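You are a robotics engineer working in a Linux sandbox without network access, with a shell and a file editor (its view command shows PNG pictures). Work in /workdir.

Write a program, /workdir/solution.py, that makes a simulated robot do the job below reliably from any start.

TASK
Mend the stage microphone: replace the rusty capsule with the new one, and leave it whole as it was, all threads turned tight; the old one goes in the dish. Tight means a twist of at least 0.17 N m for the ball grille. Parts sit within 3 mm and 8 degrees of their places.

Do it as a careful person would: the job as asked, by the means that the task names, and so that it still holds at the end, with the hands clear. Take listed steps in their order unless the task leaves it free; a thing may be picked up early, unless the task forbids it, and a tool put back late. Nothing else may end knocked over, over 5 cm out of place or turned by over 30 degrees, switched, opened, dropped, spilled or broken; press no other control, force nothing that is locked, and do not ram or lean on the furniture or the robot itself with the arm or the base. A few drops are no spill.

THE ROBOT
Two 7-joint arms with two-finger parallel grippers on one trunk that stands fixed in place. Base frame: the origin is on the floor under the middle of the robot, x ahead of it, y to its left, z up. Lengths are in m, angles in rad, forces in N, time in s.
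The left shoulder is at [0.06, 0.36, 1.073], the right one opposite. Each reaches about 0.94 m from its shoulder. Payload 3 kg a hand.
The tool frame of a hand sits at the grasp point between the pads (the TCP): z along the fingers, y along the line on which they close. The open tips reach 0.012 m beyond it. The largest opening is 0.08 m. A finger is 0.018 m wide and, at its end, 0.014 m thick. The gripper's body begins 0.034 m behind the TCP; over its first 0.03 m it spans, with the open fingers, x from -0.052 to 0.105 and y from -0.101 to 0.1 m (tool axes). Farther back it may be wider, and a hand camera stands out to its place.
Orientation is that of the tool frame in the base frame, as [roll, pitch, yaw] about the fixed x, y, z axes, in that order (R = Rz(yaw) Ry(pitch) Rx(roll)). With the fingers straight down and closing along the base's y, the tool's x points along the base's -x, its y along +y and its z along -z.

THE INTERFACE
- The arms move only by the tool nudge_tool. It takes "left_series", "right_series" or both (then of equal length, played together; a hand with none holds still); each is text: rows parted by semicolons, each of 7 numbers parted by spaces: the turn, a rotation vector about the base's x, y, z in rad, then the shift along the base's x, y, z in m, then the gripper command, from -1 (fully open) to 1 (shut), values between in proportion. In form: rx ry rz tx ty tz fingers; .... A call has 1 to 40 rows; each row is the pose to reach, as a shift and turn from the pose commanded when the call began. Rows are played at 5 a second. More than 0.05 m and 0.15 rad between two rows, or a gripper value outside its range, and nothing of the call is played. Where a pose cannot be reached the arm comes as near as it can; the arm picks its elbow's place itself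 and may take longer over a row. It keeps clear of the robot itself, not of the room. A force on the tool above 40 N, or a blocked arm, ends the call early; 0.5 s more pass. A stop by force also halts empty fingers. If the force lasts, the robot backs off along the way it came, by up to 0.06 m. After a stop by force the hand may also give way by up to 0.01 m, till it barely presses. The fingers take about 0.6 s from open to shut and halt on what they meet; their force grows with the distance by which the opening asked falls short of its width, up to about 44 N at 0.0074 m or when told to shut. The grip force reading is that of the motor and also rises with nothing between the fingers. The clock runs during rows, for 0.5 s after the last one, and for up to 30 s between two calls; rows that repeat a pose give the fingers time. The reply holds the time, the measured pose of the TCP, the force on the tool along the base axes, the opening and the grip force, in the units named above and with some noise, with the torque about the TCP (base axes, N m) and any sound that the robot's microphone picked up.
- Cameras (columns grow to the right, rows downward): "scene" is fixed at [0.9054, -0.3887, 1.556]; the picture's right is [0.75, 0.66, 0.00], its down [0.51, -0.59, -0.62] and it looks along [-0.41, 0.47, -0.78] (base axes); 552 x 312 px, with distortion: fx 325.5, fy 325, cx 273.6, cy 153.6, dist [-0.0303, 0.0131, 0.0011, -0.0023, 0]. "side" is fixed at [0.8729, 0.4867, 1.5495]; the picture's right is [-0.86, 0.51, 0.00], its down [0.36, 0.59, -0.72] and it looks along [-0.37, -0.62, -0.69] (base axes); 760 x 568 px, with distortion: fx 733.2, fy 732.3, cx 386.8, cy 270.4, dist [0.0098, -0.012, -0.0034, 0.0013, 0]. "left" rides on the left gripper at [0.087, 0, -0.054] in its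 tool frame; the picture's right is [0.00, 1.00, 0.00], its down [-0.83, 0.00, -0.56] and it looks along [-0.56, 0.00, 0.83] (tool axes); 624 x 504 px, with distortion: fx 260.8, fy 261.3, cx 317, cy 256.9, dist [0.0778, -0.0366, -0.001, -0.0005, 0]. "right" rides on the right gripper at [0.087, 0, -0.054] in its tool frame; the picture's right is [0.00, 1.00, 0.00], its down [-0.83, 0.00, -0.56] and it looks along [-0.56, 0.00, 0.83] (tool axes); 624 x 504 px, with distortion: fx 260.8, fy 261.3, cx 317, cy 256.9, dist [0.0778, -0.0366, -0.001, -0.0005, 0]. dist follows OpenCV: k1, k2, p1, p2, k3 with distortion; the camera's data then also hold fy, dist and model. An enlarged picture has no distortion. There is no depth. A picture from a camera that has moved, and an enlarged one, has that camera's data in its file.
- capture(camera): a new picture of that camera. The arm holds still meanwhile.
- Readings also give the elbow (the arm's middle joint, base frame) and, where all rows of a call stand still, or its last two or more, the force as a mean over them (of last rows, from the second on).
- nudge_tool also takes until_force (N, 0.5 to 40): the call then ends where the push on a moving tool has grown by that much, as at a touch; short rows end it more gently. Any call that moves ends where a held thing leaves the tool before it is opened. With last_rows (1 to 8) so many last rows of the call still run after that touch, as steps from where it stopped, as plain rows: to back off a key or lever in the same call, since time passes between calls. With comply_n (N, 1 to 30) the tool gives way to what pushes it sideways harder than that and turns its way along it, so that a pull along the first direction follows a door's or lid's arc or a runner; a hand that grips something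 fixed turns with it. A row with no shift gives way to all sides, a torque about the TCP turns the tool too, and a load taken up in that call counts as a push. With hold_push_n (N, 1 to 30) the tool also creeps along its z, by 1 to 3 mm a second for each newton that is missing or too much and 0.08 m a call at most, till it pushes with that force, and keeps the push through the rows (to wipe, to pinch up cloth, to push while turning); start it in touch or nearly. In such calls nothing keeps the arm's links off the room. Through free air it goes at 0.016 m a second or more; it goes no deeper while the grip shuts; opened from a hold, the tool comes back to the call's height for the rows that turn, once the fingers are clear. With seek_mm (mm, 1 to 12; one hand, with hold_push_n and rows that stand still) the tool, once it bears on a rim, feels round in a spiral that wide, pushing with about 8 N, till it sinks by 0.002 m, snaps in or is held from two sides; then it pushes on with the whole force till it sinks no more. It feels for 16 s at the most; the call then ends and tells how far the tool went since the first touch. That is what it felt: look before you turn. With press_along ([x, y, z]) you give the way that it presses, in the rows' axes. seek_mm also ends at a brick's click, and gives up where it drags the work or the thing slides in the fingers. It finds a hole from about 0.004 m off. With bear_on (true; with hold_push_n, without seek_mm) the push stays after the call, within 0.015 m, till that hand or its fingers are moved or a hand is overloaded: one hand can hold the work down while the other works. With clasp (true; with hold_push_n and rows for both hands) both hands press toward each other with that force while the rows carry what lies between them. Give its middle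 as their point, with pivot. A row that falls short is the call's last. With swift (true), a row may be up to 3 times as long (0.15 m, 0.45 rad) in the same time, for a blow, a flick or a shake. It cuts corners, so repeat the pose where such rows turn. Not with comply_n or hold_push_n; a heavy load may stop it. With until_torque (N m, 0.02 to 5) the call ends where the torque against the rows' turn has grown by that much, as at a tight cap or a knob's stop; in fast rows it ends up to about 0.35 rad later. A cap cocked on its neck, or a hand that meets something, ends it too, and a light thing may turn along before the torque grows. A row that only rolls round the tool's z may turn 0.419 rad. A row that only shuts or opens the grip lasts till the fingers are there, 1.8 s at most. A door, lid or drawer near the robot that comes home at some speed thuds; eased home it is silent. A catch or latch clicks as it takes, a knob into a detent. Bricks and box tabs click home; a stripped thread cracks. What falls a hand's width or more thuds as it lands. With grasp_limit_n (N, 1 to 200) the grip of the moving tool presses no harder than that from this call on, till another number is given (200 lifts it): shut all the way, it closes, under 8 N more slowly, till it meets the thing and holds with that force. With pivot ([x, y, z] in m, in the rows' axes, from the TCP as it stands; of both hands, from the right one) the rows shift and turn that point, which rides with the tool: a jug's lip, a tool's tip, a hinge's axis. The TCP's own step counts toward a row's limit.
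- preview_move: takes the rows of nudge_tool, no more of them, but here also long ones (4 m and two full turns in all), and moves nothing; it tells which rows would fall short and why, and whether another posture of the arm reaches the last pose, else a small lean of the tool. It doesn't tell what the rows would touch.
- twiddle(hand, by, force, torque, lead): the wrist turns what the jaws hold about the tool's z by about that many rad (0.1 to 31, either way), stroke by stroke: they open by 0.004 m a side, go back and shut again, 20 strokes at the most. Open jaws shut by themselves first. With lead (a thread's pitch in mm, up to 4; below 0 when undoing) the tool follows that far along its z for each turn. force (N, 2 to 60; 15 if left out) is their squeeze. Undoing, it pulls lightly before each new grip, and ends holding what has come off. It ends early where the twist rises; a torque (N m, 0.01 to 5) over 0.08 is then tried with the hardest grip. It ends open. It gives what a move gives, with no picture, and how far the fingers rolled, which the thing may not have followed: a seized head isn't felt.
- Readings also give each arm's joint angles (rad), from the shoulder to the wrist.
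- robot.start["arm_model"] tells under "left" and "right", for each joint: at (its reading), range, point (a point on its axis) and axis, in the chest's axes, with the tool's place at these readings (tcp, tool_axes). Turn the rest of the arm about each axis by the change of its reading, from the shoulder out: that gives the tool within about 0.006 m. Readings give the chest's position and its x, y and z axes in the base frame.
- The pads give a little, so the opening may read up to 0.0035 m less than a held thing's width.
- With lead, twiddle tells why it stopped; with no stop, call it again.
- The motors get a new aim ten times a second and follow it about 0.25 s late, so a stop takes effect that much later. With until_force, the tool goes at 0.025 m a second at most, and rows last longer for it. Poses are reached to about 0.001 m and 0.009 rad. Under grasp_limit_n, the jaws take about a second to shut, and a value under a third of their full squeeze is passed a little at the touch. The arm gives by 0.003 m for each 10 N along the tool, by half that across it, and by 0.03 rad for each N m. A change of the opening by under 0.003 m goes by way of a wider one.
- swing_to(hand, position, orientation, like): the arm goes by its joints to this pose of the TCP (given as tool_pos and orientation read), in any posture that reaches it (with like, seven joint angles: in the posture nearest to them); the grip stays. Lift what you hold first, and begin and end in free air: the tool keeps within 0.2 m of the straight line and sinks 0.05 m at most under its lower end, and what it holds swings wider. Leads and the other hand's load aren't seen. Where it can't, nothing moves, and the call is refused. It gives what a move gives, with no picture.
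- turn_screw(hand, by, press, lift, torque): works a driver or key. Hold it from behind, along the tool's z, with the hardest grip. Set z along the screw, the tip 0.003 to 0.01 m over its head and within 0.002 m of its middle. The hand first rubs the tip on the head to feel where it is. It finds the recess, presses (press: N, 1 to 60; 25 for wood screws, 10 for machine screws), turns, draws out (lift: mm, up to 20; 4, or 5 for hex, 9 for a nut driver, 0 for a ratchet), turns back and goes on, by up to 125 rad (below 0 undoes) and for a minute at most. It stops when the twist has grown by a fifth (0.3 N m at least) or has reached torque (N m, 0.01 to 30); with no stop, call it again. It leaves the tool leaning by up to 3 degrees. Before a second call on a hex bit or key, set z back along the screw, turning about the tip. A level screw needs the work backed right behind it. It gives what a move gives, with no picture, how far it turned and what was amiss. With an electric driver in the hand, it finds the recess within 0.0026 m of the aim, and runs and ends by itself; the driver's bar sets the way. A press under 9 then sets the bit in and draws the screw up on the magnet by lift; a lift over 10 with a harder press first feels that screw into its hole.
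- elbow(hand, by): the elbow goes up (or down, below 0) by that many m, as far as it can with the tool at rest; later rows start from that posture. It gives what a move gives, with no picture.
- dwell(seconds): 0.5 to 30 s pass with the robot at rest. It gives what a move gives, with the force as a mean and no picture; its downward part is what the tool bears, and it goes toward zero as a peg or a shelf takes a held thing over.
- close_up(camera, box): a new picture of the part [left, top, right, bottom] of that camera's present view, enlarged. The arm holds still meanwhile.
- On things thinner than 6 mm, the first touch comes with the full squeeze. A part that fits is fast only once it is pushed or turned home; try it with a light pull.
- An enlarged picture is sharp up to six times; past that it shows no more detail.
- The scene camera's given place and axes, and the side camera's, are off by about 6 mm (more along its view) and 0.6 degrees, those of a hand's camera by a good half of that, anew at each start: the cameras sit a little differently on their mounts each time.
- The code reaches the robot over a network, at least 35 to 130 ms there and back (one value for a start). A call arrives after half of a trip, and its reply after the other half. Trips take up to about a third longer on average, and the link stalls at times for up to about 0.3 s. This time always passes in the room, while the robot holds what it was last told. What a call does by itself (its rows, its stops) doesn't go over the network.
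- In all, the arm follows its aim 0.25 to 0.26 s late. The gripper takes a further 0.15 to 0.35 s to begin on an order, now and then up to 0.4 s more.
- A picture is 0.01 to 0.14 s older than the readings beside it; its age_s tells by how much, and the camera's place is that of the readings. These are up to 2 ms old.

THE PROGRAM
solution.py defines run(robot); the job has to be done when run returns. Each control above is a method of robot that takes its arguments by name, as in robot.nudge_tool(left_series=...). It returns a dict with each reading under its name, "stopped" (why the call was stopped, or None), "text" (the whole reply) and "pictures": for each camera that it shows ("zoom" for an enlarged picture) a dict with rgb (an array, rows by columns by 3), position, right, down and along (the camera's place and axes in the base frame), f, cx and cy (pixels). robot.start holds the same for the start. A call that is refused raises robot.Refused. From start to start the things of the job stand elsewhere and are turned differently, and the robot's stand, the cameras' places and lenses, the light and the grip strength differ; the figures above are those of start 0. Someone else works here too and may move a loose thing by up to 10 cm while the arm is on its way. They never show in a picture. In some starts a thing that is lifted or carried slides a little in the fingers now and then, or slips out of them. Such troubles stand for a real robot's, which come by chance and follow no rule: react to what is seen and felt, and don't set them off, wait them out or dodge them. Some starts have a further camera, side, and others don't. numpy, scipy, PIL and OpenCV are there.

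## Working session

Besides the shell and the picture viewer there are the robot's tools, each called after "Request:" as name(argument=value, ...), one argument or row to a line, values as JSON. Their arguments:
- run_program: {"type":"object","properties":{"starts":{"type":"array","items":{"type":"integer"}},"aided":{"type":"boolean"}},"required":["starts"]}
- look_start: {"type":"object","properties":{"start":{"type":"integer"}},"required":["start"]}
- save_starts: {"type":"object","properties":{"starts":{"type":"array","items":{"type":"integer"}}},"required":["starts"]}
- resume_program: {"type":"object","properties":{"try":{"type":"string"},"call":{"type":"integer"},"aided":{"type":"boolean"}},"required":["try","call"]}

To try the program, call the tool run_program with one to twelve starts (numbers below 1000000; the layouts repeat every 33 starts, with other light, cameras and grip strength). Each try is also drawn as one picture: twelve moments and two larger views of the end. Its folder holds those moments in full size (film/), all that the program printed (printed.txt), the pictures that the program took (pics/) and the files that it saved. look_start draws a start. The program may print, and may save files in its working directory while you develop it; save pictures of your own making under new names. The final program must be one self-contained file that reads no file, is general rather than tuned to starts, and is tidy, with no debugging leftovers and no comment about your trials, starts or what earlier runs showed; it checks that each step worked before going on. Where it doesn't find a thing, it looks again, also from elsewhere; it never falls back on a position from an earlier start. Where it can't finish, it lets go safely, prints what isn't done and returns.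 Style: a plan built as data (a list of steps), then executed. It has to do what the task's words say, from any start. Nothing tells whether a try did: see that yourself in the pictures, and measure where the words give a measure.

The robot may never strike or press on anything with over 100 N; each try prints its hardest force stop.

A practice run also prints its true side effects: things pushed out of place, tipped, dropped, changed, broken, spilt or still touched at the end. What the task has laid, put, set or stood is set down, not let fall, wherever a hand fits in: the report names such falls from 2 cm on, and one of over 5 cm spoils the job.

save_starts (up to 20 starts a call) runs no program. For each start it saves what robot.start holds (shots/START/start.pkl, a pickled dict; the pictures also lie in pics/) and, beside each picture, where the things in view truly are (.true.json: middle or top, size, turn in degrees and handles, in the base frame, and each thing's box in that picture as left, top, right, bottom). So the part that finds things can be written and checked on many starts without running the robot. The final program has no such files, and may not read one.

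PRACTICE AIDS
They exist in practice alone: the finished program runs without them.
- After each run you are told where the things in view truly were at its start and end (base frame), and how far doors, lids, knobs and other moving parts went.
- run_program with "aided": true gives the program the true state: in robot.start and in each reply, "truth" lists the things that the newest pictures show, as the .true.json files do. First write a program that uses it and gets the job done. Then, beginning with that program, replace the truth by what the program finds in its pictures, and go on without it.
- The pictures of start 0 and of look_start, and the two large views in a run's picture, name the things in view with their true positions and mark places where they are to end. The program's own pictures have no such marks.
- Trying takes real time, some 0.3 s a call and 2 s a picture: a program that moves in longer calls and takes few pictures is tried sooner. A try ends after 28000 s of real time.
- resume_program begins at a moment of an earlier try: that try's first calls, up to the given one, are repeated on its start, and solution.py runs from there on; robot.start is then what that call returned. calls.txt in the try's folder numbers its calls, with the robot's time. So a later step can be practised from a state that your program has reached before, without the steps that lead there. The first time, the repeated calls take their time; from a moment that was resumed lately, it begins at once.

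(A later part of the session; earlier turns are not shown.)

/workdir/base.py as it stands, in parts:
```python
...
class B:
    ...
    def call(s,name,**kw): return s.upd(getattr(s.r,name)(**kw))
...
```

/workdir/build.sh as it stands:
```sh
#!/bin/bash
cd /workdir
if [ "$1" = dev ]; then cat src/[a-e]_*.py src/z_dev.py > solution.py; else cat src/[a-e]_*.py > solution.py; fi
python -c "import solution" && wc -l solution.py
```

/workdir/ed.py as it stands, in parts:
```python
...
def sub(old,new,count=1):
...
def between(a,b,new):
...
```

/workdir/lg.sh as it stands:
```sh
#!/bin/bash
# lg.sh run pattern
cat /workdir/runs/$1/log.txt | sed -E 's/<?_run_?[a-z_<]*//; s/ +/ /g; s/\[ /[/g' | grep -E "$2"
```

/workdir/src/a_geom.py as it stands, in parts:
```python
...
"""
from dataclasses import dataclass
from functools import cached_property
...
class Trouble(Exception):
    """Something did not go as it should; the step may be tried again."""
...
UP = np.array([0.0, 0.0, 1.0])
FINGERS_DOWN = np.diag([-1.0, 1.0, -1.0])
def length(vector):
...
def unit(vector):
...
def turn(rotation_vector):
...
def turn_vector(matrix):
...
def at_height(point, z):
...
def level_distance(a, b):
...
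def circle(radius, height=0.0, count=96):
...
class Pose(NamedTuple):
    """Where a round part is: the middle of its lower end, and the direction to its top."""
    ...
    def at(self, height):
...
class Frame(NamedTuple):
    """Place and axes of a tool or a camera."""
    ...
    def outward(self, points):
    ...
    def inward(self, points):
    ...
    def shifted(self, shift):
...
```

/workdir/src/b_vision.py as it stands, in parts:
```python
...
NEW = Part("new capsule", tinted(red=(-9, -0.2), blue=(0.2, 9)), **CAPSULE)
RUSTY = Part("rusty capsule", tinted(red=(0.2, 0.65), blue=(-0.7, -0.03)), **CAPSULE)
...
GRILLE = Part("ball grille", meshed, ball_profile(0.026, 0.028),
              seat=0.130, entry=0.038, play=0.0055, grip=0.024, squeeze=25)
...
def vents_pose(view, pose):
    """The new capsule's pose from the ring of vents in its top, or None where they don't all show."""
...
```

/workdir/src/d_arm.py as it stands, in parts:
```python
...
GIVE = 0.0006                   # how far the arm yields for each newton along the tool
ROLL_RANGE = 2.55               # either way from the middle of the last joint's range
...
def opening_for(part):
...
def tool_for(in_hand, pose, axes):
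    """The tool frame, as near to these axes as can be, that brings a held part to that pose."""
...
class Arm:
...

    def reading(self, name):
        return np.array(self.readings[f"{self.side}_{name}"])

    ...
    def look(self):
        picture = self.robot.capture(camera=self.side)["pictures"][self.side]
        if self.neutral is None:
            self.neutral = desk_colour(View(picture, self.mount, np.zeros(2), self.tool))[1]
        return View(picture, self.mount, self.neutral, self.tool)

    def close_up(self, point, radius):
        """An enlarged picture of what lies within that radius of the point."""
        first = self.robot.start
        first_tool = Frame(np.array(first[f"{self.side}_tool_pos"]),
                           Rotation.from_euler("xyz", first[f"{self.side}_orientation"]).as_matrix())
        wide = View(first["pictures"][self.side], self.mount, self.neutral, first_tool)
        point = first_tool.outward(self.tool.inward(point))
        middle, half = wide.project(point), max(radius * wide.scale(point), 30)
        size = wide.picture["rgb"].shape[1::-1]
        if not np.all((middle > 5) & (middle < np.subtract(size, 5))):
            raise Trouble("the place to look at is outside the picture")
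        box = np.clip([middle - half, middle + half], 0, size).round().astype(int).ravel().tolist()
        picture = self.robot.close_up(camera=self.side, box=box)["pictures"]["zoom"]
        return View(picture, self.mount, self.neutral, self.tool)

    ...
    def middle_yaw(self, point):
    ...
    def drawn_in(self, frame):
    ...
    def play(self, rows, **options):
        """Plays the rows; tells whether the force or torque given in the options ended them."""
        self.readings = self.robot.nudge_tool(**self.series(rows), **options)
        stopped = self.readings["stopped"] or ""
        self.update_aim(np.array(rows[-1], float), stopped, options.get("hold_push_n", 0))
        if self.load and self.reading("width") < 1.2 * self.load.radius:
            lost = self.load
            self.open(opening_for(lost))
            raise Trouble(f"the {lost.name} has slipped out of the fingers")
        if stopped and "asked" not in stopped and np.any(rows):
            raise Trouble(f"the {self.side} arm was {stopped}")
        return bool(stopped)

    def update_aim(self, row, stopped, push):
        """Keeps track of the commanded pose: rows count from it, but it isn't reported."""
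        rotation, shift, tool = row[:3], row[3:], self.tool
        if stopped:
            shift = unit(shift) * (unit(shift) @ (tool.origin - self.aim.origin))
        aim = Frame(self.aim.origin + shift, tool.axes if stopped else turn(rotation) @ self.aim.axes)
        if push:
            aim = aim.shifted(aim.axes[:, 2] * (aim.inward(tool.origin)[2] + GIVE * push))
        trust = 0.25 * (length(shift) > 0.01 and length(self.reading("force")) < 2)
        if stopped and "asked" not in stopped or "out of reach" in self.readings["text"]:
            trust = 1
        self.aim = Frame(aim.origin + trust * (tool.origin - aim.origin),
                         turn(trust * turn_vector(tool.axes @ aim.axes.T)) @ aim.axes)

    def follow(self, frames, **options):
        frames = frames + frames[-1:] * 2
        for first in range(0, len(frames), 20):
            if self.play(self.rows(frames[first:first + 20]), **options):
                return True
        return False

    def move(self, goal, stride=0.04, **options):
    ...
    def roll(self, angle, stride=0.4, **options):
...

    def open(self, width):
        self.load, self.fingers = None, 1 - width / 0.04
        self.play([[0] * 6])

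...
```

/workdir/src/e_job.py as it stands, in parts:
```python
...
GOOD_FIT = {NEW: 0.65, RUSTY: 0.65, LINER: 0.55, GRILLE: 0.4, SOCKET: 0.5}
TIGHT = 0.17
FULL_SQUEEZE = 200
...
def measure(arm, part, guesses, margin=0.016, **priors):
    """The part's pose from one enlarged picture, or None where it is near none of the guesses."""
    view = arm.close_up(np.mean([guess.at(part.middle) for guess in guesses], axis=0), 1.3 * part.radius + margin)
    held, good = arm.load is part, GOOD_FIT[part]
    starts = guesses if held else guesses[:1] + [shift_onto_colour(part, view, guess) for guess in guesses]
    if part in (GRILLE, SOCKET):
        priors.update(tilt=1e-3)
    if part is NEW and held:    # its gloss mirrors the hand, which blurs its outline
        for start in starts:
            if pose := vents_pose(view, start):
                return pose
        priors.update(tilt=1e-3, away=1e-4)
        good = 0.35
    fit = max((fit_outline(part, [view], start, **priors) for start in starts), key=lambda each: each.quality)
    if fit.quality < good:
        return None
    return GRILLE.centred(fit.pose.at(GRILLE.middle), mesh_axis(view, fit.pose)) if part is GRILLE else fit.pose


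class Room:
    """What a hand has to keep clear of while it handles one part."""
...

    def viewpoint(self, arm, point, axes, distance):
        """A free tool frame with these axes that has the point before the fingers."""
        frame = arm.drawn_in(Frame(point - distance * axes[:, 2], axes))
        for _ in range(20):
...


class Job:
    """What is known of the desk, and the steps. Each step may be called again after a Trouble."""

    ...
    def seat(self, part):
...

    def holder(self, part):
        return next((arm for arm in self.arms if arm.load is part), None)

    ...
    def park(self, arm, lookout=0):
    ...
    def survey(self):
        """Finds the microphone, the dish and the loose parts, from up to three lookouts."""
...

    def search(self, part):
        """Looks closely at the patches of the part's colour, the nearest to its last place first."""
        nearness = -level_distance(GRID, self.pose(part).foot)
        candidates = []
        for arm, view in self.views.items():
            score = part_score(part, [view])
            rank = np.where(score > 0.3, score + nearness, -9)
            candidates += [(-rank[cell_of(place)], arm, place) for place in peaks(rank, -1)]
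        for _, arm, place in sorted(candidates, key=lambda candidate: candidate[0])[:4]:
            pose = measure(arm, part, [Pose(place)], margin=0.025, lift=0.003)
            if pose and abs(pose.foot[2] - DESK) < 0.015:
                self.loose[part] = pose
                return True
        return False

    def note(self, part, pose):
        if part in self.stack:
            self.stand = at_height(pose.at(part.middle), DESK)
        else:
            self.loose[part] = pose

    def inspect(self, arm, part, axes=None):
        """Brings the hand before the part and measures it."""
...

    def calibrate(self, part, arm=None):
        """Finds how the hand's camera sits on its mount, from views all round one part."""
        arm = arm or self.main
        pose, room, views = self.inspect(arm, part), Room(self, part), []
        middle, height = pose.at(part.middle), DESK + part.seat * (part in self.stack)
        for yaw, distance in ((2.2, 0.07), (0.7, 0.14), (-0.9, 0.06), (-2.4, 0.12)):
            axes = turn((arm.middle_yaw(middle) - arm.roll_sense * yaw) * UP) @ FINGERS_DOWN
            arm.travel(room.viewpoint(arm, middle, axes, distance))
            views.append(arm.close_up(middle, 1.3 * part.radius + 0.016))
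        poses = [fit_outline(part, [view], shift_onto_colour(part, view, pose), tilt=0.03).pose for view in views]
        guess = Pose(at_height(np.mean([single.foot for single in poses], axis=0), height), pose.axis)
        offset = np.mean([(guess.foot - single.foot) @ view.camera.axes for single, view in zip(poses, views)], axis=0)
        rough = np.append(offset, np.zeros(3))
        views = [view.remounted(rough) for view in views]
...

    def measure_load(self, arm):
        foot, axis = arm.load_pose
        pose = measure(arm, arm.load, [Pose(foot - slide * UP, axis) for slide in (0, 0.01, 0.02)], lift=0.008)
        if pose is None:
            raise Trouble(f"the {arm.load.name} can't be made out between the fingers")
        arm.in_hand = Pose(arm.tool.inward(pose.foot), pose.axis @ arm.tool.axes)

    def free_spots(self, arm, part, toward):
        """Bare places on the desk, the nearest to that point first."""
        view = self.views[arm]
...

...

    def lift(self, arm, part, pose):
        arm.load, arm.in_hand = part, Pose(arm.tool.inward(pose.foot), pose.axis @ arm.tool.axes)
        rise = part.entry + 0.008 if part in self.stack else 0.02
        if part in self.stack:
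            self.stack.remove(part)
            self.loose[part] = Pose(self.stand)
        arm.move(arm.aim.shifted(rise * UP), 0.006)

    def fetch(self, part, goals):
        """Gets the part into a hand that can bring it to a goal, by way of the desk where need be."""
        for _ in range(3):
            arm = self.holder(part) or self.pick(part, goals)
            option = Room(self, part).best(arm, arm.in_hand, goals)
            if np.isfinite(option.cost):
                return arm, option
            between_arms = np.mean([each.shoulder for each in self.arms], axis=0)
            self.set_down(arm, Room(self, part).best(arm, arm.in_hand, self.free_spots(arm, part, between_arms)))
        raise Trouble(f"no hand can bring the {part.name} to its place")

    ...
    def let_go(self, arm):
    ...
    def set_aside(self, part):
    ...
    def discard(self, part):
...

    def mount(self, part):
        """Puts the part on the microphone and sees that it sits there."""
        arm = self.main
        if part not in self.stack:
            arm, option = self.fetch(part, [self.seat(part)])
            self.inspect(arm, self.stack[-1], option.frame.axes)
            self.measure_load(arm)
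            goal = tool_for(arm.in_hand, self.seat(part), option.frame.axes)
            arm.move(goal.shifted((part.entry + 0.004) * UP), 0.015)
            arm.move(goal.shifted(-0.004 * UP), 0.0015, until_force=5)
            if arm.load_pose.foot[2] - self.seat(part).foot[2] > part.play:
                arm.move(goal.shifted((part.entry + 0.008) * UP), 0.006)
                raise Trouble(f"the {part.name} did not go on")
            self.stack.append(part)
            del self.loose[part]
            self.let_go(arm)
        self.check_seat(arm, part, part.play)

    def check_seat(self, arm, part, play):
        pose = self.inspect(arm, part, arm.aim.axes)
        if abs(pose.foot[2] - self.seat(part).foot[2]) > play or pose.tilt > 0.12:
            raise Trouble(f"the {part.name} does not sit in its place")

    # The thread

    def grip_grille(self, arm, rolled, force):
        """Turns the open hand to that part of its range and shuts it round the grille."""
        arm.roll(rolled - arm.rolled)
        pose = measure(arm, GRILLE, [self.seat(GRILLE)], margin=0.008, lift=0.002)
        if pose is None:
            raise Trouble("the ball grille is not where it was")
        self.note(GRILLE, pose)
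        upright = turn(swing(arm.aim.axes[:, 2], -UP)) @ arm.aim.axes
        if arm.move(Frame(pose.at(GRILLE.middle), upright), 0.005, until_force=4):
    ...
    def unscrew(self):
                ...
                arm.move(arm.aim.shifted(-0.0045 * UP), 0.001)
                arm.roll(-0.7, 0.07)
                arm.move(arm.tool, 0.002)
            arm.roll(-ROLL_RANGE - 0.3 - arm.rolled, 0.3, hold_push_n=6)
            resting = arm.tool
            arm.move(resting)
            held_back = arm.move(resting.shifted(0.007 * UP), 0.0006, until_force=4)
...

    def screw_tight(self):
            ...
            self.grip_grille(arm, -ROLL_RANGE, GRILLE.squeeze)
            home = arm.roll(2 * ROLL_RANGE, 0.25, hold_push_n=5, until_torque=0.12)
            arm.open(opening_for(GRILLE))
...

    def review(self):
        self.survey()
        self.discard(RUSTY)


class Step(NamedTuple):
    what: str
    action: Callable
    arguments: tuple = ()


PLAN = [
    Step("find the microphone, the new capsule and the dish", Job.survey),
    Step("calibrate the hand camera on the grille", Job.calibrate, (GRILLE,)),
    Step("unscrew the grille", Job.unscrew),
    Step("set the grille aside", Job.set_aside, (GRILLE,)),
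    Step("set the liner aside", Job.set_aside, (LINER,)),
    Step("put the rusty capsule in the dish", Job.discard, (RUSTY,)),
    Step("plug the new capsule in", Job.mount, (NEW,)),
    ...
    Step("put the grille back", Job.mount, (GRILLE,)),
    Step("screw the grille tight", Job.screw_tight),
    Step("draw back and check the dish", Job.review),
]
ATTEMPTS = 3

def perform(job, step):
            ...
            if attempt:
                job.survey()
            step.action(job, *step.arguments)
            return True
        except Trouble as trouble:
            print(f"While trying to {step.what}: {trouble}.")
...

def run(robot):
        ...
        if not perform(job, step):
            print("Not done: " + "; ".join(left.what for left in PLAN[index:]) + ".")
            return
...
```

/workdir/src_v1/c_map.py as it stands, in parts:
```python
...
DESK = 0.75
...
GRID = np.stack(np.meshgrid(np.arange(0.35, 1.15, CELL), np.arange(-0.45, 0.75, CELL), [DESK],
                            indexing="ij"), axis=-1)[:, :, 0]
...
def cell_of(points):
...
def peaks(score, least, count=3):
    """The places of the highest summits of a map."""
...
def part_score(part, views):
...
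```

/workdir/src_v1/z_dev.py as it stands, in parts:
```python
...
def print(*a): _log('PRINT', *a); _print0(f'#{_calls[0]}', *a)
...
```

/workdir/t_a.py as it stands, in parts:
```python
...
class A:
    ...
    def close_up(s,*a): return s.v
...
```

```bash
cd /workdir && cat > e_.py <<'E'
from ed import *
between('    def update_aim(','    def follow(','''    def update_aim(self, row, stopped, push):
        """Keeps track of the commanded pose: rows count from it, but it isn't reported."""
        rotation, shift, tool = row[:3], row[3:], self.tool
        if push or (stopped and "asked" not in stopped) or "out of reach" in self.readings["text"]:
            self.aim = tool.shifted(GIVE * push * tool.axes[:, 2])
            return
        if stopped:
            shift = unit(shift) * (unit(shift) @ (tool.origin - self.aim.origin))
        aim = Frame(self.aim.origin + shift, tool.axes if stopped else turn(rotation) @ self.aim.axes)
        trust = 0.25 * (length(shift) > 0.01 and length(self.reading("force")) < 2)
        self.aim = Frame(aim.origin + trust * (tool.origin - aim.origin),
                         turn(trust * turn_vector(tool.axes @ aim.axes.T)) @ aim.axes)

''')
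between('    def search(','    def note(','''    def search(self, part):
        """Looks closely at the microphone's top and at the patches of the part's colour on the desk,
        the nearest to its last place first."""
        nearness = -level_distance(GRID, self.pose(part).foot)
        patches = []
        for arm, view in self.views.items():
            score = part_score(part, [view])
            rank = np.where(score > 0.3, score + nearness + 0.2 * arm.calibrated, -9)
            patches += [(-rank[cell_of(place)], arm, [Pose(place)]) for place in peaks(rank, -1, 4)]
        if part in self.loose and self.over_microphone(self.loose[part]):
            patches.append((-9, self.main, [Pose(self.seat(part).at(rise)) for rise in (0, part.entry)]))
        for _, arm, guesses in sorted(patches, key=lambda patch: patch[0]):
            pose = measure(arm, part, guesses, margin=0.025, lift=0.003)
            if pose and guesses[0].foot[2] - 0.015 < pose.foot[2] < guesses[-1].foot[2] + 0.015:
                self.loose[part] = pose
                return True
        return False

''')
sub('''    def holder(self''','''    def over_microphone(self, pose):
        return level_distance(pose.foot, self.stand) < 0.03 and pose.foot[2] > DESK + 0.1

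    def holder(self''')
between('    def calibrate(','        poses = [fit_outline','''    def calibrate(self, part, arm=None):
        """Finds how the hand's camera sits on its mount, from views all round one part at two heights."""
        arm = arm or self.main
        pose, room, views = self.inspect(arm, part), Room(self, part), []
        middle, height = pose.at(part.middle), DESK + part.seat * (part in self.stack)
        for distance, sense in ((0.09, 1), (0.025, -1)):
            yaws = arm.middle_yaw(middle) + sense * np.radians([120, 0, -120])
            stops = [room.viewpoint(arm, middle, turn(yaw * UP) @ FINGERS_DOWN, distance, all_round=True)
                     for yaw in yaws]
            for stop in stops:
                (arm.move if views else arm.travel)(stop)
                views.append(arm.close_up(middle, 1.3 * part.radius + 0.016))
''')
between('    def viewpoint(','class Job','''    def viewpoint(self, arm, point, axes, distance, all_round=False):
        """A free tool frame with these axes that has the point before the fingers; with `all_round`
        the hand can also turn there."""
        frame = arm.drawn_in(Frame(point - distance * axes[:, 2], axes))
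        tops = np.maximum(self.solid, self.clutter * all_round * (level_distance(GRID, point) > 0.06))
        hand = np.vstack([self.points @ spin for spin in (SPINS if all_round else SPINS[:1])])
        points = frame.outward(hand)
        return arm.drawn_in(frame.shifted(max(np.max(DESK + tops[cell_of(points)] + 0.01 - points[:, 2]), 0) * UP))


''')
between('    def measure_load(','    def free_spots(','''    def measure_load(self, arm):
        """Notes how the load sits in the fingers now, and tells by how much it has slid."""
        before = arm.load_pose
        guesses = [Pose(before.foot - slide * UP, before.axis) for slide in (0, 0.005, 0.01, 0.015)]
        pose = measure(arm, arm.load, guesses, lift=0.008) or before
        arm.hold(arm.load, pose)
        return length(pose.foot - before.foot)

''')
sub('''    def open(self, width):''','''    def hold(self, part, pose):
        self.load, self.in_hand = part, Pose(self.tool.inward(pose.foot), pose.axis @ self.tool.axes)

    def open(self, width):''')
between('    def lift(','    def fetch(','''    def lift(self, arm, part, pose):
        """Lifts the gripped part; puts it back if it slides badly or takes the part under it along."""
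        start, width, mounted = arm.aim, arm.reading("width"), self.over_microphone(pose)
        self.unstack(part, pose)
        arm.hold(part, pose)
        arm.move(start.shifted((part.entry + 0.008 if mounted else 0.02) * UP), 0.003)
        try:
            if arm.reading("width") < width - 0.004 or self.measure_load(arm) > 0.008:
                raise Trouble(f"the {part.name} is sliding out of the fingers")
            if mounted:
                self.inspect(arm, self.stack[-1], start.axes)
        except Trouble:
            if arm.load:
                arm.move(start.shifted(-0.003 * UP), 0.003, until_force=4)
                self.let_go(arm)
            raise

''')
sub('''    def holder(self''','''    def unstack(self, part, pose):
        self.stack = [other for other in self.stack if other is not part]
        self.loose[part] = pose

    def holder(self''')
between('    def mount(','    # The thread','''    def mount(self, part):
        """Puts the part on the microphone and sees that it sits there."""
        arm, option = self.fetch(part, [self.seat(part)])
        if not any(self.feel_onto_seat(arm, part, option.frame.axes) for _ in range(2)):
            self.set_aside(part)
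            raise Trouble(f"the {part.name} did not go on")
        self.loose[part] = arm.load_pose
        self.let_go(arm)
        pose = self.inspect(arm, part, arm.aim.axes)
        if not self.sits(part, pose, part.play):
            raise Trouble(f"the {part.name} does not sit in its place")
        self.stack.append(part)
        self.note(part, self.loose.pop(part))

    def feel_onto_seat(self, arm, part, axes):
        """Lowers the load onto the microphone; where it meets a rim, it tries a little to the side."""
        self.inspect(arm, self.stack[-1], axes)
        height = part.entry + 0.004
        for offset in SIDESTEPS:
            self.measure_load(arm)
            goal = tool_for(arm.in_hand, self.seat(part), axes).shifted(offset)
            arm.move(goal.shifted(height * UP), 0.01)
            arm.move(goal.shifted(-0.004 * UP), 0.0015, until_force=5)
            height = arm.tool.origin[2] - goal.origin[2] + 0.003
            if height < part.play + 0.003:
                return True
        arm.move(goal.shifted((part.entry + 0.008) * UP), 0.003)
        return False

    def sits(self, part, pose, play):
        return abs(pose.foot[2] - self.seat(part).foot[2]) < play and pose.tilt < 0.12

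''')
sub('''                arm.roll(-0.7, 0.07)
                arm.move(arm.tool, 0.002)
            arm.roll(-ROLL_RANGE - 0.3 - arm.rolled, 0.3, hold_push_n=6)''','''                arm.roll(-0.7, 0.07)
            arm.roll(-ROLL_RANGE - 0.3 - arm.rolled, 0.3, hold_push_n=6, comply_n=1)''')
sub("hold_push_n=5, until_torque=0.12)","hold_push_n=5, comply_n=1, until_torque=0.12)")
sub('''        arm.move(arm.tool, 0.002)
        arm.open(opening_for(GRILLE))
        self.check_seat(arm, GRILLE, 0.0018)
''','''        arm.move(Frame(at_height(arm.aim.origin, arm.tool.origin[2]), arm.tool.axes), 0.002)
        arm.open(opening_for(GRILLE))
        if not self.sits(GRILLE, self.inspect(arm, GRILLE, arm.aim.axes), 0.0018):
            raise Trouble("the ball grille has jammed above its seat")
''')
sub('''        self.discard(RUSTY)

''','''        self.discard(RUSTY)

    def give_up(self):
        """Sets down what the hands hold, at worst straight below them, and draws back."""
        for arm in self.arms:
            with suppress(Trouble):
                if arm.load:
                    self.set_aside(arm.load)
            with suppress(Trouble):
                if arm.load:
                    arm.move(Frame(at_height(arm.aim.origin, DESK), arm.aim.axes), 0.004, until_force=4)
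                    self.let_go(arm)
                arm.open(0.08)
                self.park(arm)

''')
sub("from dataclasses import","from contextlib import suppress\nfrom dataclasses import")
sub("TIGHT = 0.17","SIDESTEPS = np.vstack([np.zeros((2, 3)), circle(0.0009, count=4)])\nTIGHT = 0.17")
sub('''    arguments: tuple = ()
''','''    arguments: tuple = ()
    undo: Callable = None       # comes before another attempt
''')
sub('Job.screw_tight),','Job.screw_tight, undo=Job.unscrew),')
sub('''                job.survey()
''','''                job.survey()
                if step.undo:
                    step.undo(job)
''')
sub("ATTEMPTS = 3","ATTEMPTS = 5")
sub('''            print("Not done''','''            job.give_up()
            print("Not done''')
sub('''    def reading(self, name):''','''    def call(self, control, **arguments):
        try:
            return getattr(self.robot, control)(**arguments)
        except self.robot.Refused as refusal:
            raise Trouble(f"the robot refused a call ({refusal})") from refusal

    def reading(self, name):''')
sub('self.robot.capture(camera','self.call("capture", camera')
sub('self.robot.close_up(camera','self.call("close_up", camera')
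sub('self.robot.nudge_tool(**','self.call("nudge_tool", **')
E
python e_.py; ./build.sh dev
```

```text
1267 solution.py
```

Request:
run_program(
  starts=[1],
  aided=true,
)

```text
start 1: the program ran to its end; ended at 501 s after 277 calls; force stops 0; side effects: none; picture: runs/021_start1/film.png
truly, at the start (base frame, m): stage microphone handle middle [0.785, 0.199, 0.82], turned -117.0 degrees; new capsule middle [0.786, 0.039, 0.766], turned -22.0 degrees; ball grille middle [0.785, 0.199, 0.907], turned -117.0 degrees; scrap top [0.84, -0.095, 0.754], turned -90.0 degrees
truly, at the end (base frame, m): stage microphone handle middle [0.784, 0.199, 0.82], turned -117.0 degrees; new capsule middle [0.784, 0.199, 0.897], turned 23.0 degrees; ball grille middle [0.784, 0.199, 0.907], turned 19.0 degrees; rusty capsule middle [0.828, -0.099, 0.77], turned -143.0 degrees; scrap top [0.84, -0.095, 0.754], turned -90.0 degrees
truly, parts that move: charger switch turns from -12 (shut) to 12 (open) degrees: -12 at the start, -12 to -12 on the way, -12 at the end; second spring contact slides from 0 (shut) to 4 (open) mm: -0 at the start, -0 to -0 on the way, -0 at the end; first spring contact slides from 0 (shut) to 4 (open) mm: -0 at the start, -0 to -0 on the way, -0 at the end; top drawer unit drawer slides from 0 (shut) to 405 (open) mm: 0 at the start, 0 to 0 on the way, 0 at the end; dock switch turns from -12 (shut) to 12 (open) degrees: -12 at the start, -12 to -12 on the way, -12 at the end; copy button slides from 0 (shut) to 2 (open) mm: -0 at the start, -0 to -0 on the way, -0 at the end
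#138 While trying to put the rusty capsule in the dish: the rusty capsule is sliding out of the fingers.
#149 While trying to put the rusty capsule in the dish: the rusty capsule is not where it was.
#273 The ball grille was tightened with 0.48 N m.
#277 The microphone is mended, and the rusty capsule is in the dish.
```

```bash
cd /workdir && cat > lc.sh <<'E'
#!/bin/bash
# lc.sh run from to [regex]
/workdir/lg.sh $1 . | awk -v a=$2 -v b=$3 '{ if (match($0,/^ #[0-9]+/)) n=substr($0,3,RLENGTH-2)+0; if (n>=a && n<=b) print }' | grep -E "${4:-.}" | sed -E 's/ q\[[^]]*\]//; s/ MIC .*//; s/ yaw[-0-9.]+//g; s/ t[0-9.]+ ([lr]) / \1 /' | cut -c1-190
E
chmod +x lc.sh; ./lc.sh 021_start1 118 160 | grep -v '^ fit.*q[0-9.]* $' ; ./lg.sh 021_start1 'fit.*q[0-9.]+ \['
```

```text
 #118 view 31 right close_up
 #119 r move<calibrate<pick<fetch<discard n17 p[708.7 -24.2 869.6] err[-0.32 0.82 -1.13] F[-1.1 0.2 1.1] Mz-0.01 w0.0401
 #120 view 32 right close_up
 #121 r move<calibrate<pick<fetch<discard n17 p[707.8 -24.8 871.3] err[-1.22 0.22 0.57] F[-0.1 0.7 0.2] Mz0.01 w0.0401
 #122 view 33 right close_up
 #123 r move<calibrate<pick<fetch<discard n4 p[708.1 -26.9 805.2] err[-0.92 -1.88 -0.53] F[-0.6 0.1 0.3] Mz-0.01 w0.0401
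 #124 view 34 right close_up
 #125 r move<calibrate<pick<fetch<discard n17 p[708.8 -23.8 805.2] err[-0.22 1.22 -0.53] F[0.3 1.3 -0.5] Mz0.02 w0.0401
 #126 view 35 right close_up
 #127 r move<calibrate<pick<fetch<discard n17 p[707.6 -24.2 805. ] err[-1.42 0.82 -0.73] F[0.3 0.1 0.6] Mz0.01 w0.0401
 #128 view 36 right close_up
 fit rusty capsule guess [709.23 -24.06 750. ] [-0.02 -0.01 1. ] -> [709.24 -24.08 749.99] [-0. 0. 1.] q1.00 [0.48 -3.93 7.84 8.45 2.34 0.01]
 #129 r travel<inspect<pick<fetch<discard n20 p[723.2 -39.5 861.5] err[-0.4 1.74 -2.95] F[0.3 0. -0.4] Mz-0.04 w0.0401
 #130 r travel<inspect<pick<fetch<discard n3 p[722.2 -41. 830.9] err[-1.4 0.24 -0.91] F[-0.7 0.1 -1. ] Mz-0.01 w0.0401
 #131 view 37 right close_up
 MEASURE inspect<pick<fetch<discard rusty capsule [708.91 -24.01 766.16] z749.9 tilt0.2 TRUE [709. -23. 766.] z0.75 tilt0
 #132 r move<pick<fetch<discard n15 p[709.6 -25.2 775.3] err[0.69 -1.17 0.44] F[1. 1.1 -0.1] Mz-0.01 w0.0401 {'until_force': 4}
 #133 r shut<pick<fetch<discard n1 p[709.6 -25.2 775.4] err[0.52 -0.88 0.43] F[-1. -0.2 -0.8] Mz-0.04 w0.0231 {'grasp_limit_n': 20}
 #134 r move<lift<pick<fetch<discard n9 p[708.8 -24.1 794.8] err[-0.28 0.22 -0.17] F[0.5 -0.1 0.6] Mz-0.02 w0.0231 [708. -23. 786.] z0.769 tilt0
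 #135 view 38 right close_up
 MEASURE measure_load<lift<pick<fetch<discard rusty capsule [712.52 -28.42 787.97] z771.7 tilt3.6 TRUE [708. -23. 786.] z0.769 tilt0
 >> nudge_tool stopped in row 9 (right hand): the force on the tool changed by as much as was asked; the commanded pose now lies on the row's line, as far along as the tool got
 #136 r move<lift<pick<fetch<discard n10 p[709.6 -23.7 775.6] err[0.52 0.62 3.63] F[0.2 -0.2 0.2] Mz0.0 w0.0231 {'until_force': 4} [708. -23. 767.] z0.75 tilt0
 #137 r open<let_go<lift<pick<fetch<discard n1 p[709.6 -23.7 775.6] err[0.4 0.46 0. ] F[0.4 -0.6 0.1] Mz0.02 w0.0404
 #138 r move<let_go<lift<pick<fetch<discard n6 p[710.9 -23.1 819.7] err[1.7 1.06 -0.9 ] F[0.2 -1.1 0.6] Mz0.0 w0.0404
PRINT While trying to put the rusty capsule in the dish: the rusty capsule is sliding out of the fingers.
 #139 r travel<park<survey n20 p[501.7 -281.1 1168.4] err[0.1 -2.28 -0.1 ] F[0.2 0.4 0.6] Mz-0.01 w0.0404
 #140 r travel<park<survey n6 p[460.2 -330.6 1203.4] err[0.2 -0.8 0.2] F[-0.4 0. -0.1] Mz-0.03 w0.0404
 #141 view 39 left look
 #142 view 40 right look
 #143 view 41 right close_up
 MEASURE search<survey new capsule [784.8 40.39 766.34] z750.0 tilt0.3 TRUE [786. 39. 766.] z0.75 tilt0
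 #144 view 42 left close_up
 MEASURE search<survey rusty capsule [710.49 -22.14 766.12] z749.8 tilt0.5 TRUE [708. -23. 766.] z0.75 tilt0
 #145 view 43 left close_up
 MEASURE search<survey foam liner [752.26 455.18 764.71] z750.2 tilt0.2 TRUE [752. 454. 764.] z0.75 tilt0
 #146 view 44 left close_up
 MEASURE search<survey ball grille [751.07 354.22 777.84] z750.8 tilt0.7 TRUE [751. 353. 777.] z0.75 tilt0
 #147 r open<pick<fetch<discard n1 p[460.2 -330.5 1203.4] err[0.15 -0.5 0.15] F[-0.3 -0.7 0.5] Mz0.02 w0.0404
 #148 r travel<inspect<pick<fetch<discard n19 p[702. -25.6 832.9] err[0.76 3.28 -1.7 ] F[-0.7 -0.3 0.1] Mz-0.01 w0.0404
 #149 view 45 right close_up
 MEASURE inspect<pick<fetch<discard rusty capsule None TRUE [729. 65. 766.] z0.75 tilt0
PRINT While trying to put the rusty capsule in the dish: the rusty capsule is not where it was.
 #150 r travel<park<survey n19 p[460. -329.4 1206.2] err[0. 0.4 3. ] F[0.4 0.9 -0.3] Mz-0.01 w0.0404
 #151 view 46 left look
 #152 view 47 right look
 #153 view 48 left close_up
 MEASURE search<survey new capsule [787.98 40.07 765.8 ] z749.5 tilt0.1 TRUE [786. 39. 766.] z0.75 tilt0
 #154 view 49 left close_up
 MEASURE search<survey rusty capsule [730.97 66.14 766.09] z749.8 tilt0.8 TRUE [729. 65. 766.] z0.75 tilt0
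 #155 view 50 left close_up
 MEASURE search<survey foam liner [752.31 455.21 764.64] z750.1 tilt0.2 TRUE [752. 454. 764.] z0.75 tilt0
 #156 view 51 left close_up
 MEASURE search<survey ball grille [751. 354.22 777.92] z750.9 tilt0.9 TRUE [751. 353. 777.] z0.75 tilt0
 #157 r open<pick<fetch<discard n1 p[460.1 -329.3 1206.2] err[0.1 0.4 2.25] F[0.4 -0.4 -0.4] Mz0.01 w0.0404
 #158 r travel<inspect<pick<fetch<discard n20 p[718.6 65.7 836.3] err[-0.57 1.69 1.82] F[-0.7 -0.3 0.3] Mz-0.03 w0.0404
 #159 r travel<inspect<pick<fetch<discard n1 p[718.8 64.5 835.5] err[-0.37 0.49 1.02] F[-0.7 -0.3 0.5] Mz0.0 w0.0404
 #160 view 52 right close_up
 MEASURE inspect<pick<fetch<discard rusty capsule [729.25 64.87 766.74] z750.4 tilt0.3 TRUE [729. 65. 766.] z0.75 tilt0
 fit ball grille guess [785.8 199.4 880. ] [-0.01 0. 1. ] -> [785.78 199.76 880. ] [-0.01 -0.01 1. ] q0.75 [0.44 4.32 -0.09 3.12 -2.79 -1.14]
 fit rusty capsule guess [709.23 -24.06 750. ] [-0.02 -0.01 1. ] -> [709.24 -24.08 749.99] [-0. 0. 1.] q1.00 [0.48 -3.93 7.84 8.45 2.34 0.01]
```

```bash
cd /workdir && cat > e_.py <<'E'
from ed import *
sub('''    if part is NEW and held:    # its gloss mirrors the hand, which blurs its outline
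        for start in starts:
            if pose := vents_pose(view, start):
                return pose
''','''    if held and part is NEW:
        for start in starts:
            if pose := vents_pose(view, start):
                return pose
    if held and part in (NEW, RUSTY):   # their gloss mirrors the hand, which blurs the outline
''')
E
python e_.py; ./build.sh dev
```

```text
1268 solution.py
```

Request:
run_program(
  starts=[15,16,17,18,19,20,21,22,23,24,25,26],
  aided=true,
)

```text
start 15: the program ran to its end; ended at 384 s after 212 calls; force stops 0; side effects: none; picture: runs/022_start15/film.png
truly, at the start (base frame, m): stage microphone handle middle [0.708, 0.126, 0.82], turned -108.0 degrees; new capsule middle [0.661, 0.015, 0.766], turned 162.0 degrees; ball grille middle [0.708, 0.126, 0.907], turned -108.0 degrees; scrap top [0.69, -0.145, 0.754], turned -90.0 degrees; dish middle [0.69, -0.145, 0.761], turned -90.0 degrees; tin lid middle [0.85, -0.04, 0.778], turned -90.0 degrees; guitar pick middle [0.819, -0.119, 0.751], turned -90.0 degrees
truly, at the end (base frame, m): stage microphone handle middle [0.706, 0.126, 0.82], turned -111.0 degrees; new capsule middle [0.706, 0.126, 0.897], turned -151.0 degrees; ball grille middle [0.706, 0.126, 0.907], turned -25.0 degrees; rusty capsule middle [0.682, -0.138, 0.77], turned -166.0 degrees; scrap top [0.69, -0.145, 0.754], turned -90.0 degrees
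truly, parts that move: charger switch turns from -12 (shut) to 12 (open) degrees: -12 at the start, -12 to -12 on the way, -12 at the end; second spring contact slides from 0 (shut) to 4 (open) mm: -0 at the start, -0 to -0 on the way, -0 at the end; first spring contact slides from 0 (shut) to 4 (open) mm: -0 at the start, -0 to -0 on the way, -0 at the end; top drawer unit drawer slides from 0 (shut) to 405 (open) mm: 0 at the start, 0 to 0 on the way, 0 at the end; copy button slides from 0 (shut) to 2 (open) mm: -0 at the start, -0 to -0 on the way, -0 at the end
#207 The ball grille was tightened with 0.64 N m.
#212 The microphone is mended, and the rusty capsule is in the dish.

start 16: the program ran to its end; ended at 377 s after 213 calls; force stops 0; side effects: none; picture: runs/022_start16/film.png
truly, at the start (base frame, m): stage microphone handle middle [0.734, 0.209, 0.82], turned -113.0 degrees; new capsule middle [0.818, 0.092, 0.766], turned 129.0 degrees; ball grille middle [0.734, 0.209, 0.907], turned -113.0 degrees; scrap top [0.79, -0.095, 0.754], turned -90.0 degrees
truly, at the end (base frame, m): stage microphone handle middle [0.733, 0.209, 0.82], turned -113.0 degrees; new capsule middle [0.733, 0.209, 0.897], turned 127.0 degrees; ball grille middle [0.733, 0.209, 0.907], turned -47.0 degrees; rusty capsule middle [0.772, -0.085, 0.77], turned -127.0 degrees; scrap top [0.79, -0.095, 0.754], turned -90.0 degrees
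truly, parts that move: charger switch turns from -12 (shut) to 12 (open) degrees: -12 at the start, -12 to -12 on the way, -12 at the end; second spring contact slides from 0 (shut) to 4 (open) mm: -0 at the start, -0 to -0 on the way, -0 at the end; first spring contact slides from 0 (shut) to 4 (open) mm: -0 at the start, -0 to -0 on the way, -0 at the end; copy button slides from 0 (shut) to 2 (open) mm: -0 at the start, -0 to -0 on the way, -0 at the end; top drawer unit drawer slides from 0 (shut) to 405 (open) mm: 0 at the start, 0 to 0 on the way, 0 at the end
#208 The ball grille was tightened with 0.36 N m.
#213 The microphone is mended, and the rusty capsule is in the dish.

start 17: the program ran to its end; ended at 286 s after 179 calls; force stops 0; side effects: none; picture: runs/022_start17/film.png
truly, at the start (base frame, m): stage microphone handle middle [0.786, 0.258, 0.82], turned -129.0 degrees; new capsule middle [0.744, 0.139, 0.766], turned -153.0 degrees; ball grille middle [0.786, 0.258, 0.907], turned -129.0 degrees; scrap top [0.771, -0.025, 0.754], turned 148.0 degrees; dish middle [0.771, -0.025, 0.761], turned 148.0 degrees
truly, at the end (base frame, m): stage microphone handle middle [0.785, 0.258, 0.82], turned -129.0 degrees; new capsule middle [0.753, 0.144, 0.762], turned 125.0 degrees; foam liner middle [0.806, 0.409, 0.764], turned -50.0 degrees; ball grille middle [0.707, 0.391, 0.777], turned -16.0 degrees; rusty capsule middle [0.773, -0.027, 0.77], turned -130.0 degrees; scrap top [0.771, -0.025, 0.754], turned 148.0 degrees
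truly, parts that move: charger switch turns from -12 (shut) to 12 (open) degrees: -12 at the start, -12 to -12 on the way, -12 at the end; second spring contact slides from 0 (shut) to 4 (open) mm: -0 at the start, -0 to -0 on the way, -0 at the end; first spring contact slides from 0 (shut) to 4 (open) mm: -0 at the start, -0 to -0 on the way, -0 at the end; top drawer unit drawer slides from 0 (shut) to 405 (open) mm: 0 at the start, 0 to 0 on the way, 0 at the end
#120 While trying to plug the new capsule in: the new capsule has slipped out of the fingers.
#133 While trying to plug the new capsule in: the new capsule is not where it was.
#147 While trying to plug the new capsule in: the new capsule is not where it was.
#161 While trying to plug the new capsule in: the new capsule is not where it was.
#175 While trying to plug the new capsule in: the new capsule is not where it was.
#179 Not done: plug the new capsule in; put the liner back; put the grille back; screw the grille tight; draw back and check the dish.

start 18: the program ran to its end; ended at 426 s after 238 calls; force stops 0; side effects: none; picture: runs/022_start18/film.png
truly, at the start (base frame, m): stage microphone handle middle [0.688, 0.101, 0.82], turned -71.0 degrees; new capsule middle [0.706, -0.02, 0.766], turned -7.0 degrees; ball grille middle [0.688, 0.101, 0.907], turned -71.0 degrees; scrap top [0.69, -0.145, 0.754], turned -90.0 degrees; marker middle [0.808, 0.299, 0.757], turned -86.0 degrees; drive middle [0.868, 0.39, 0.808], turned -90.0 degrees
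truly, at the end (base frame, m): stage microphone handle middle [0.688, 0.101, 0.82], turned -73.0 degrees; new capsule middle [0.688, 0.102, 0.897], turned -3.0 degrees; ball grille middle [0.688, 0.101, 0.907], turned -124.0 degrees; rusty capsule middle [0.693, -0.146, 0.77], turned -84.0 degrees; scrap top [0.69, -0.145, 0.754], turned -90.0 degrees
truly, parts that move: charger switch turns from -12 (shut) to 12 (open) degrees: -12 at the start, -12 to -12 on the way, -12 at the end; second spring contact slides from 0 (shut) to 4 (open) mm: -0 at the start, -0 to -0 on the way, -0 at the end; first spring contact slides from 0 (shut) to 4 (open) mm: -0 at the start, -0 to -0 on the way, -0 at the end; top drawer unit drawer slides from 0 (shut) to 405 (open) mm: 0 at the start, 0 to 0 on the way, 0 at the end
#122 While trying to plug the new capsule in: the new capsule is sliding out of the fingers.
#233 The ball grille was tightened with 0.50 N m.
#238 The microphone is mended, and the rusty capsule is in the dish.

start 19: the program ran to its end; ended at 283 s after 171 calls; force stops 0; side effects: none; picture: runs/022_start19/film.png
truly, at the start (base frame, m): stage microphone handle middle [0.713, 0.236, 0.82], turned -149.0 degrees; new capsule middle [0.717, 0.12, 0.766], turned -48.0 degrees; ball grille middle [0.713, 0.236, 0.907], turned -149.0 degrees; scrap top [0.74, 0.005, 0.754], turned -90.0 degrees; dish middle [0.74, 0.005, 0.761], turned -90.0 degrees
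truly, at the end (base frame, m): stage microphone handle middle [0.713, 0.236, 0.82], turned -149.0 degrees; new capsule middle [0.859, 0.055, 0.762], turned -141.0 degrees; foam liner middle [0.752, 0.387, 0.764], turned -81.0 degrees; ball grille middle [0.651, 0.378, 0.777], turned -21.0 degrees; rusty capsule middle [0.742, 0.002, 0.77], turned -160.0 degrees; scrap top [0.74, 0.005, 0.754], turned -90.0 degrees
truly, parts that move: charger switch turns from -12 (shut) to 12 (open) degrees: -12 at the start, -12 to -12 on the way, -12 at the end; second spring contact slides from 0 (shut) to 4 (open) mm: -0 at the start, -0 to -0 on the way, -0 at the end; top drawer unit drawer slides from 0 (shut) to 405 (open) mm: 0 at the start, 0 to 0 on the way, 0 at the end; first spring contact slides from 0 (shut) to 4 (open) mm: -0 at the start, -0 to -0 on the way, -0 at the end
#120 While trying to plug the new capsule in: the new capsule has slipped out of the fingers.
#131 While trying to plug the new capsule in: the new capsule is not where it was.
#143 While trying to plug the new capsule in: the new capsule is not where it was.
#155 While trying to plug the new capsule in: the new capsule is not where it was.
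#167 While trying to plug the new capsule in: the new capsule is not where it was.
#171 Not done: plug the new capsule in; put the liner back; put the grille back; screw the grille tight; draw back and check the dish.

start 20: the program ran to its end; ended at 397 s after 218 calls; force stops 0; side effects: none; picture: runs/022_start20/film.png
truly, at the start (base frame, m): stage microphone handle middle [0.663, 0.261, 0.82], turned -73.0 degrees; new capsule middle [0.811, 0.203, 0.766], turned -8.0 degrees; ball grille middle [0.663, 0.261, 0.907], turned -73.0 degrees; scrap top [0.62, 0.079, 0.754], turned -171.0 degrees; dish middle [0.62, 0.079, 0.761], turned -171.0 degrees
truly, at the end (base frame, m): stage microphone handle middle [0.663, 0.261, 0.82], turned -75.0 degrees; new capsule middle [0.663, 0.261, 0.897], turned -72.0 degrees; ball grille middle [0.663, 0.261, 0.907], turned 162.0 degrees; rusty capsule middle [0.621, 0.077, 0.77], turned -93.0 degrees; scrap top [0.62, 0.079, 0.754], turned -171.0 degrees
truly, parts that move: charger switch turns from -12 (shut) to 12 (open) degrees: -12 at the start, -12 to -12 on the way, -12 at the end; second spring contact slides from 0 (shut) to 4 (open) mm: -0 at the start, -0 to -0 on the way, -0 at the end; first spring contact slides from 0 (shut) to 4 (open) mm: -0 at the start, -0 to -0 on the way, -0 at the end; top drawer unit drawer slides from 0 (shut) to 405 (open) mm: 0 at the start, 0 to 0 on the way, 0 at the end
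#213 The ball grille was tightened with 0.51 N m.
#218 The microphone is mended, and the rusty capsule is in the dish.

start 21: the program ran to its end; ended at 374 s after 207 calls; force stops 0; side effects: none; picture: runs/022_start21/film.png
truly, at the start (base frame, m): stage microphone handle middle [0.789, 0.182, 0.82], turned -143.0 degrees; new capsule middle [0.714, -0.083, 0.766], turned -107.0 degrees; ball grille middle [0.789, 0.182, 0.907], turned -143.0 degrees; scrap top [0.861, -0.008, 0.754], turned 37.0 degrees; dish middle [0.861, -0.008, 0.761], turned 37.0 degrees
truly, at the end (base frame, m): stage microphone handle middle [0.789, 0.181, 0.82], turned -142.0 degrees; new capsule middle [0.788, 0.181, 0.897], turned -102.0 degrees; ball grille middle [0.789, 0.181, 0.907], turned -4.0 degrees; rusty capsule middle [0.842, 0.002, 0.77], turned -158.0 degrees; scrap top [0.861, -0.008, 0.754], turned 37.0 degrees
truly, parts that move: charger switch turns from -12 (shut) to 12 (open) degrees: -12 at the start, -12 to -12 on the way, -12 at the end; second spring contact slides from 0 (shut) to 4 (open) mm: -0 at the start, -0 to -0 on the way, -0 at the end; first spring contact slides from 0 (shut) to 4 (open) mm: -0 at the start, -0 to -0 on the way, -0 at the end; copy button slides from 0 (shut) to 2 (open) mm: -0 at the start, -0 to -0 on the way, -0 at the end; top drawer unit drawer slides from 0 (shut) to 405 (open) mm: 0 at the start, 0 to 0 on the way, 0 at the end; dock switch turns from -12 (shut) to 12 (open) degrees: -12 at the start, -12 to -12 on the way, -12 at the end
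#203 The ball grille was tightened with 0.34 N m.
#207 The microphone is mended, and the rusty capsule is in the dish.

start 22: the program ran to its end; ended at 427 s after 238 calls; force stops 0; side effects: sm rusty was dropped, not set down; picture: runs/022_start22/film.png
truly, at the start (base frame, m): stage microphone handle middle [0.82, 0.279, 0.82], turned -104.0 degrees; new capsule middle [0.774, 0.168, 0.766], turned 5.0 degrees; ball grille middle [0.82, 0.279, 0.907], turned -104.0 degrees; scrap top [0.79, 0.005, 0.754], turned -90.0 degrees; dish middle [0.79, 0.005, 0.761], turned -90.0 degrees
truly, at the end (base frame, m): stage microphone handle middle [0.822, 0.28, 0.82], turned -106.0 degrees; new capsule middle [0.822, 0.28, 0.897], turned 61.0 degrees; ball grille middle [0.822, 0.28, 0.907], turned 72.0 degrees; rusty capsule middle [0.772, -0.014, 0.766], turned -179.0 degrees; scrap top [0.789, -0.021, 0.754], turned -86.0 degrees
truly, parts that move: charger switch turns from -12 (shut) to 12 (open) degrees: -12 at the start, -12 to -12 on the way, -12 at the end; second spring contact slides from 0 (shut) to 4 (open) mm: -0 at the start, -0 to -0 on the way, -0 at the end; first spring contact slides from 0 (shut) to 4 (open) mm: -0 at the start, -0 to -0 on the way, -0 at the end; top drawer unit drawer slides from 0 (shut) to 405 (open) mm: 0 at the start, 0 to 0 on the way, 0 at the end
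#73 While trying to set the grille aside: the ball grille is sliding out of the fingers.
#119 While trying to put the rusty capsule in the dish: the rusty capsule has slipped out of the fingers.
#234 The ball grille was tightened with 0.33 N m.
#238 The microphone is mended, and the rusty capsule is in the dish.

start 23: the program ran to its end; ended at 423 s after 253 calls; force stops 0; side effects: none; picture: runs/022_start23/film.png
truly, at the start (base frame, m): stage microphone handle middle [0.771, 0.31, 0.82], turned -138.0 degrees; new capsule middle [0.851, 0.074, 0.766], turned 84.0 degrees; ball grille middle [0.771, 0.31, 0.907], turned -138.0 degrees; scrap top [0.7, 0.109, 0.754], turned 149.0 degrees
truly, at the end (base frame, m): stage microphone handle middle [0.771, 0.309, 0.82], turned -138.0 degrees; new capsule middle [0.77, 0.309, 0.897], turned 125.0 degrees; ball grille middle [0.771, 0.309, 0.907], turned 35.0 degrees; rusty capsule middle [0.703, 0.106, 0.77], turned -157.0 degrees; scrap top [0.7, 0.109, 0.754], turned 149.0 degrees
truly, parts that move: charger switch turns from -12 (shut) to 12 (open) degrees: -12 at the start, -12 to -12 on the way, -12 at the end; second spring contact slides from 0 (shut) to 4 (open) mm: -0 at the start, -0 to -0 on the way, -0 at the end; first spring contact slides from 0 (shut) to 4 (open) mm: -0 at the start, -0 to -0 on the way, -0 at the end; top drawer unit drawer slides from 0 (shut) to 405 (open) mm: 0 at the start, 0 to 0 on the way, 0 at the end
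#114 While trying to plug the new capsule in: the new capsule is not where it was.
#249 The ball grille was tightened with 0.54 N m.
#253 The microphone is mended, and the rusty capsule is in the dish.

start 24: the program ran to its end; ended at 380 s after 213 calls; force stops 0; side effects: none; picture: runs/022_start24/film.png
truly, at the start (base frame, m): stage microphone handle middle [0.715, 0.233, 0.82], turned -120.0 degrees; new capsule middle [0.862, 0.283, 0.766], turned 111.0 degrees; ball grille middle [0.715, 0.233, 0.907], turned -120.0 degrees; scrap top [0.746, 0.031, 0.754], turned 61.0 degrees
truly, at the end (base frame, m): stage microphone handle middle [0.716, 0.234, 0.82], turned -121.0 degrees; new capsule middle [0.716, 0.234, 0.897], turned 105.0 degrees; ball grille middle [0.716, 0.234, 0.907], turned 14.0 degrees; rusty capsule middle [0.748, 0.029, 0.77], turned -129.0 degrees; scrap top [0.746, 0.031, 0.754], turned 61.0 degrees
truly, parts that move: charger switch turns from -12 (shut) to 12 (open) degrees: -12 at the start, -12 to -12 on the way, -12 at the end; second spring contact slides from 0 (shut) to 4 (open) mm: -0 at the start, -0 to -0 on the way, -0 at the end; first spring contact slides from 0 (shut) to 4 (open) mm: -0 at the start, -0 to -0 on the way, -0 at the end; top drawer unit drawer slides from 0 (shut) to 405 (open) mm: 0 at the start, 0 to 0 on the way, 0 at the end
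#208 The ball grille was tightened with 0.47 N m.
#213 The microphone is mended, and the rusty capsule is in the dish.

start 25: the program ran to its end; ended at 405 s after 220 calls; force stops 0; side effects: none; picture: runs/022_start25/film.png
truly, at the start (base frame, m): stage microphone handle middle [0.809, 0.13, 0.82], turned -93.0 degrees; new capsule middle [0.768, -0.06, 0.766], turned 76.0 degrees; ball grille middle [0.809, 0.13, 0.907], turned -93.0 degrees; scrap top [0.79, -0.145, 0.754], turned -90.0 degrees
truly, at the end (base frame, m): stage microphone handle middle [0.809, 0.131, 0.82], turned -94.0 degrees; new capsule middle [0.809, 0.13, 0.897], turned 97.0 degrees; ball grille middle [0.809, 0.131, 0.907], turned 21.0 degrees; rusty capsule middle [0.772, -0.133, 0.77], turned -109.0 degrees; scrap top [0.79, -0.145, 0.754], turned -90.0 degrees
truly, parts that move: charger switch turns from -12 (shut) to 12 (open) degrees: -12 at the start, -12 to -12 on the way, -12 at the end; second spring contact slides from 0 (shut) to 4 (open) mm: -0 at the start, -0 to -0 on the way, -0 at the end; first spring contact slides from 0 (shut) to 4 (open) mm: -0 at the start, -0 to -0 on the way, -0 at the end; top drawer unit drawer slides from 0 (shut) to 405 (open) mm: 0 at the start, 0 to 0 on the way, 0 at the end
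#216 The ball grille was tightened with 0.51 N m.
#220 The microphone is mended, and the rusty capsule is in the dish.

start 26: the program ran to its end; ended at 395 s after 220 calls; force stops 0; side effects: none; picture: runs/022_start26/film.png
truly, at the start (base frame, m): stage microphone handle middle [0.765, 0.161, 0.82], turned -79.0 degrees; new capsule middle [0.634, -0.042, 0.766], turned 54.0 degrees; ball grille middle [0.765, 0.161, 0.907], turned -79.0 degrees; scrap top [0.74, -0.095, 0.754], turned -90.0 degrees; dish middle [0.74, -0.095, 0.761], turned -90.0 degrees; guitar pick middle [0.869, -0.069, 0.751], turned -90.0 degrees
truly, at the end (base frame, m): stage microphone handle middle [0.765, 0.16, 0.82], turned -80.0 degrees; new capsule middle [0.764, 0.16, 0.897], turned 93.0 degrees; ball grille middle [0.765, 0.16, 0.907], turned 9.0 degrees; rusty capsule middle [0.731, -0.089, 0.77], turned -110.0 degrees; scrap top [0.74, -0.095, 0.754], turned -90.0 degrees
truly, parts that move: charger switch turns from -12 (shut) to 12 (open) degrees: -12 at the start, -12 to -12 on the way, -12 at the end; second spring contact slides from 0 (shut) to 4 (open) mm: -0 at the start, -0 to -0 on the way, -0 at the end; first spring contact slides from 0 (shut) to 4 (open) mm: -0 at the start, -0 to -0 on the way, -0 at the end; top drawer unit drawer slides from 0 (shut) to 405 (open) mm: 0 at the start, 0 to 0 on the way, 0 at the end
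#215 The ball grille was tightened with 0.52 N m.
#220 The microphone is mended, and the rusty capsule is in the dish.
```

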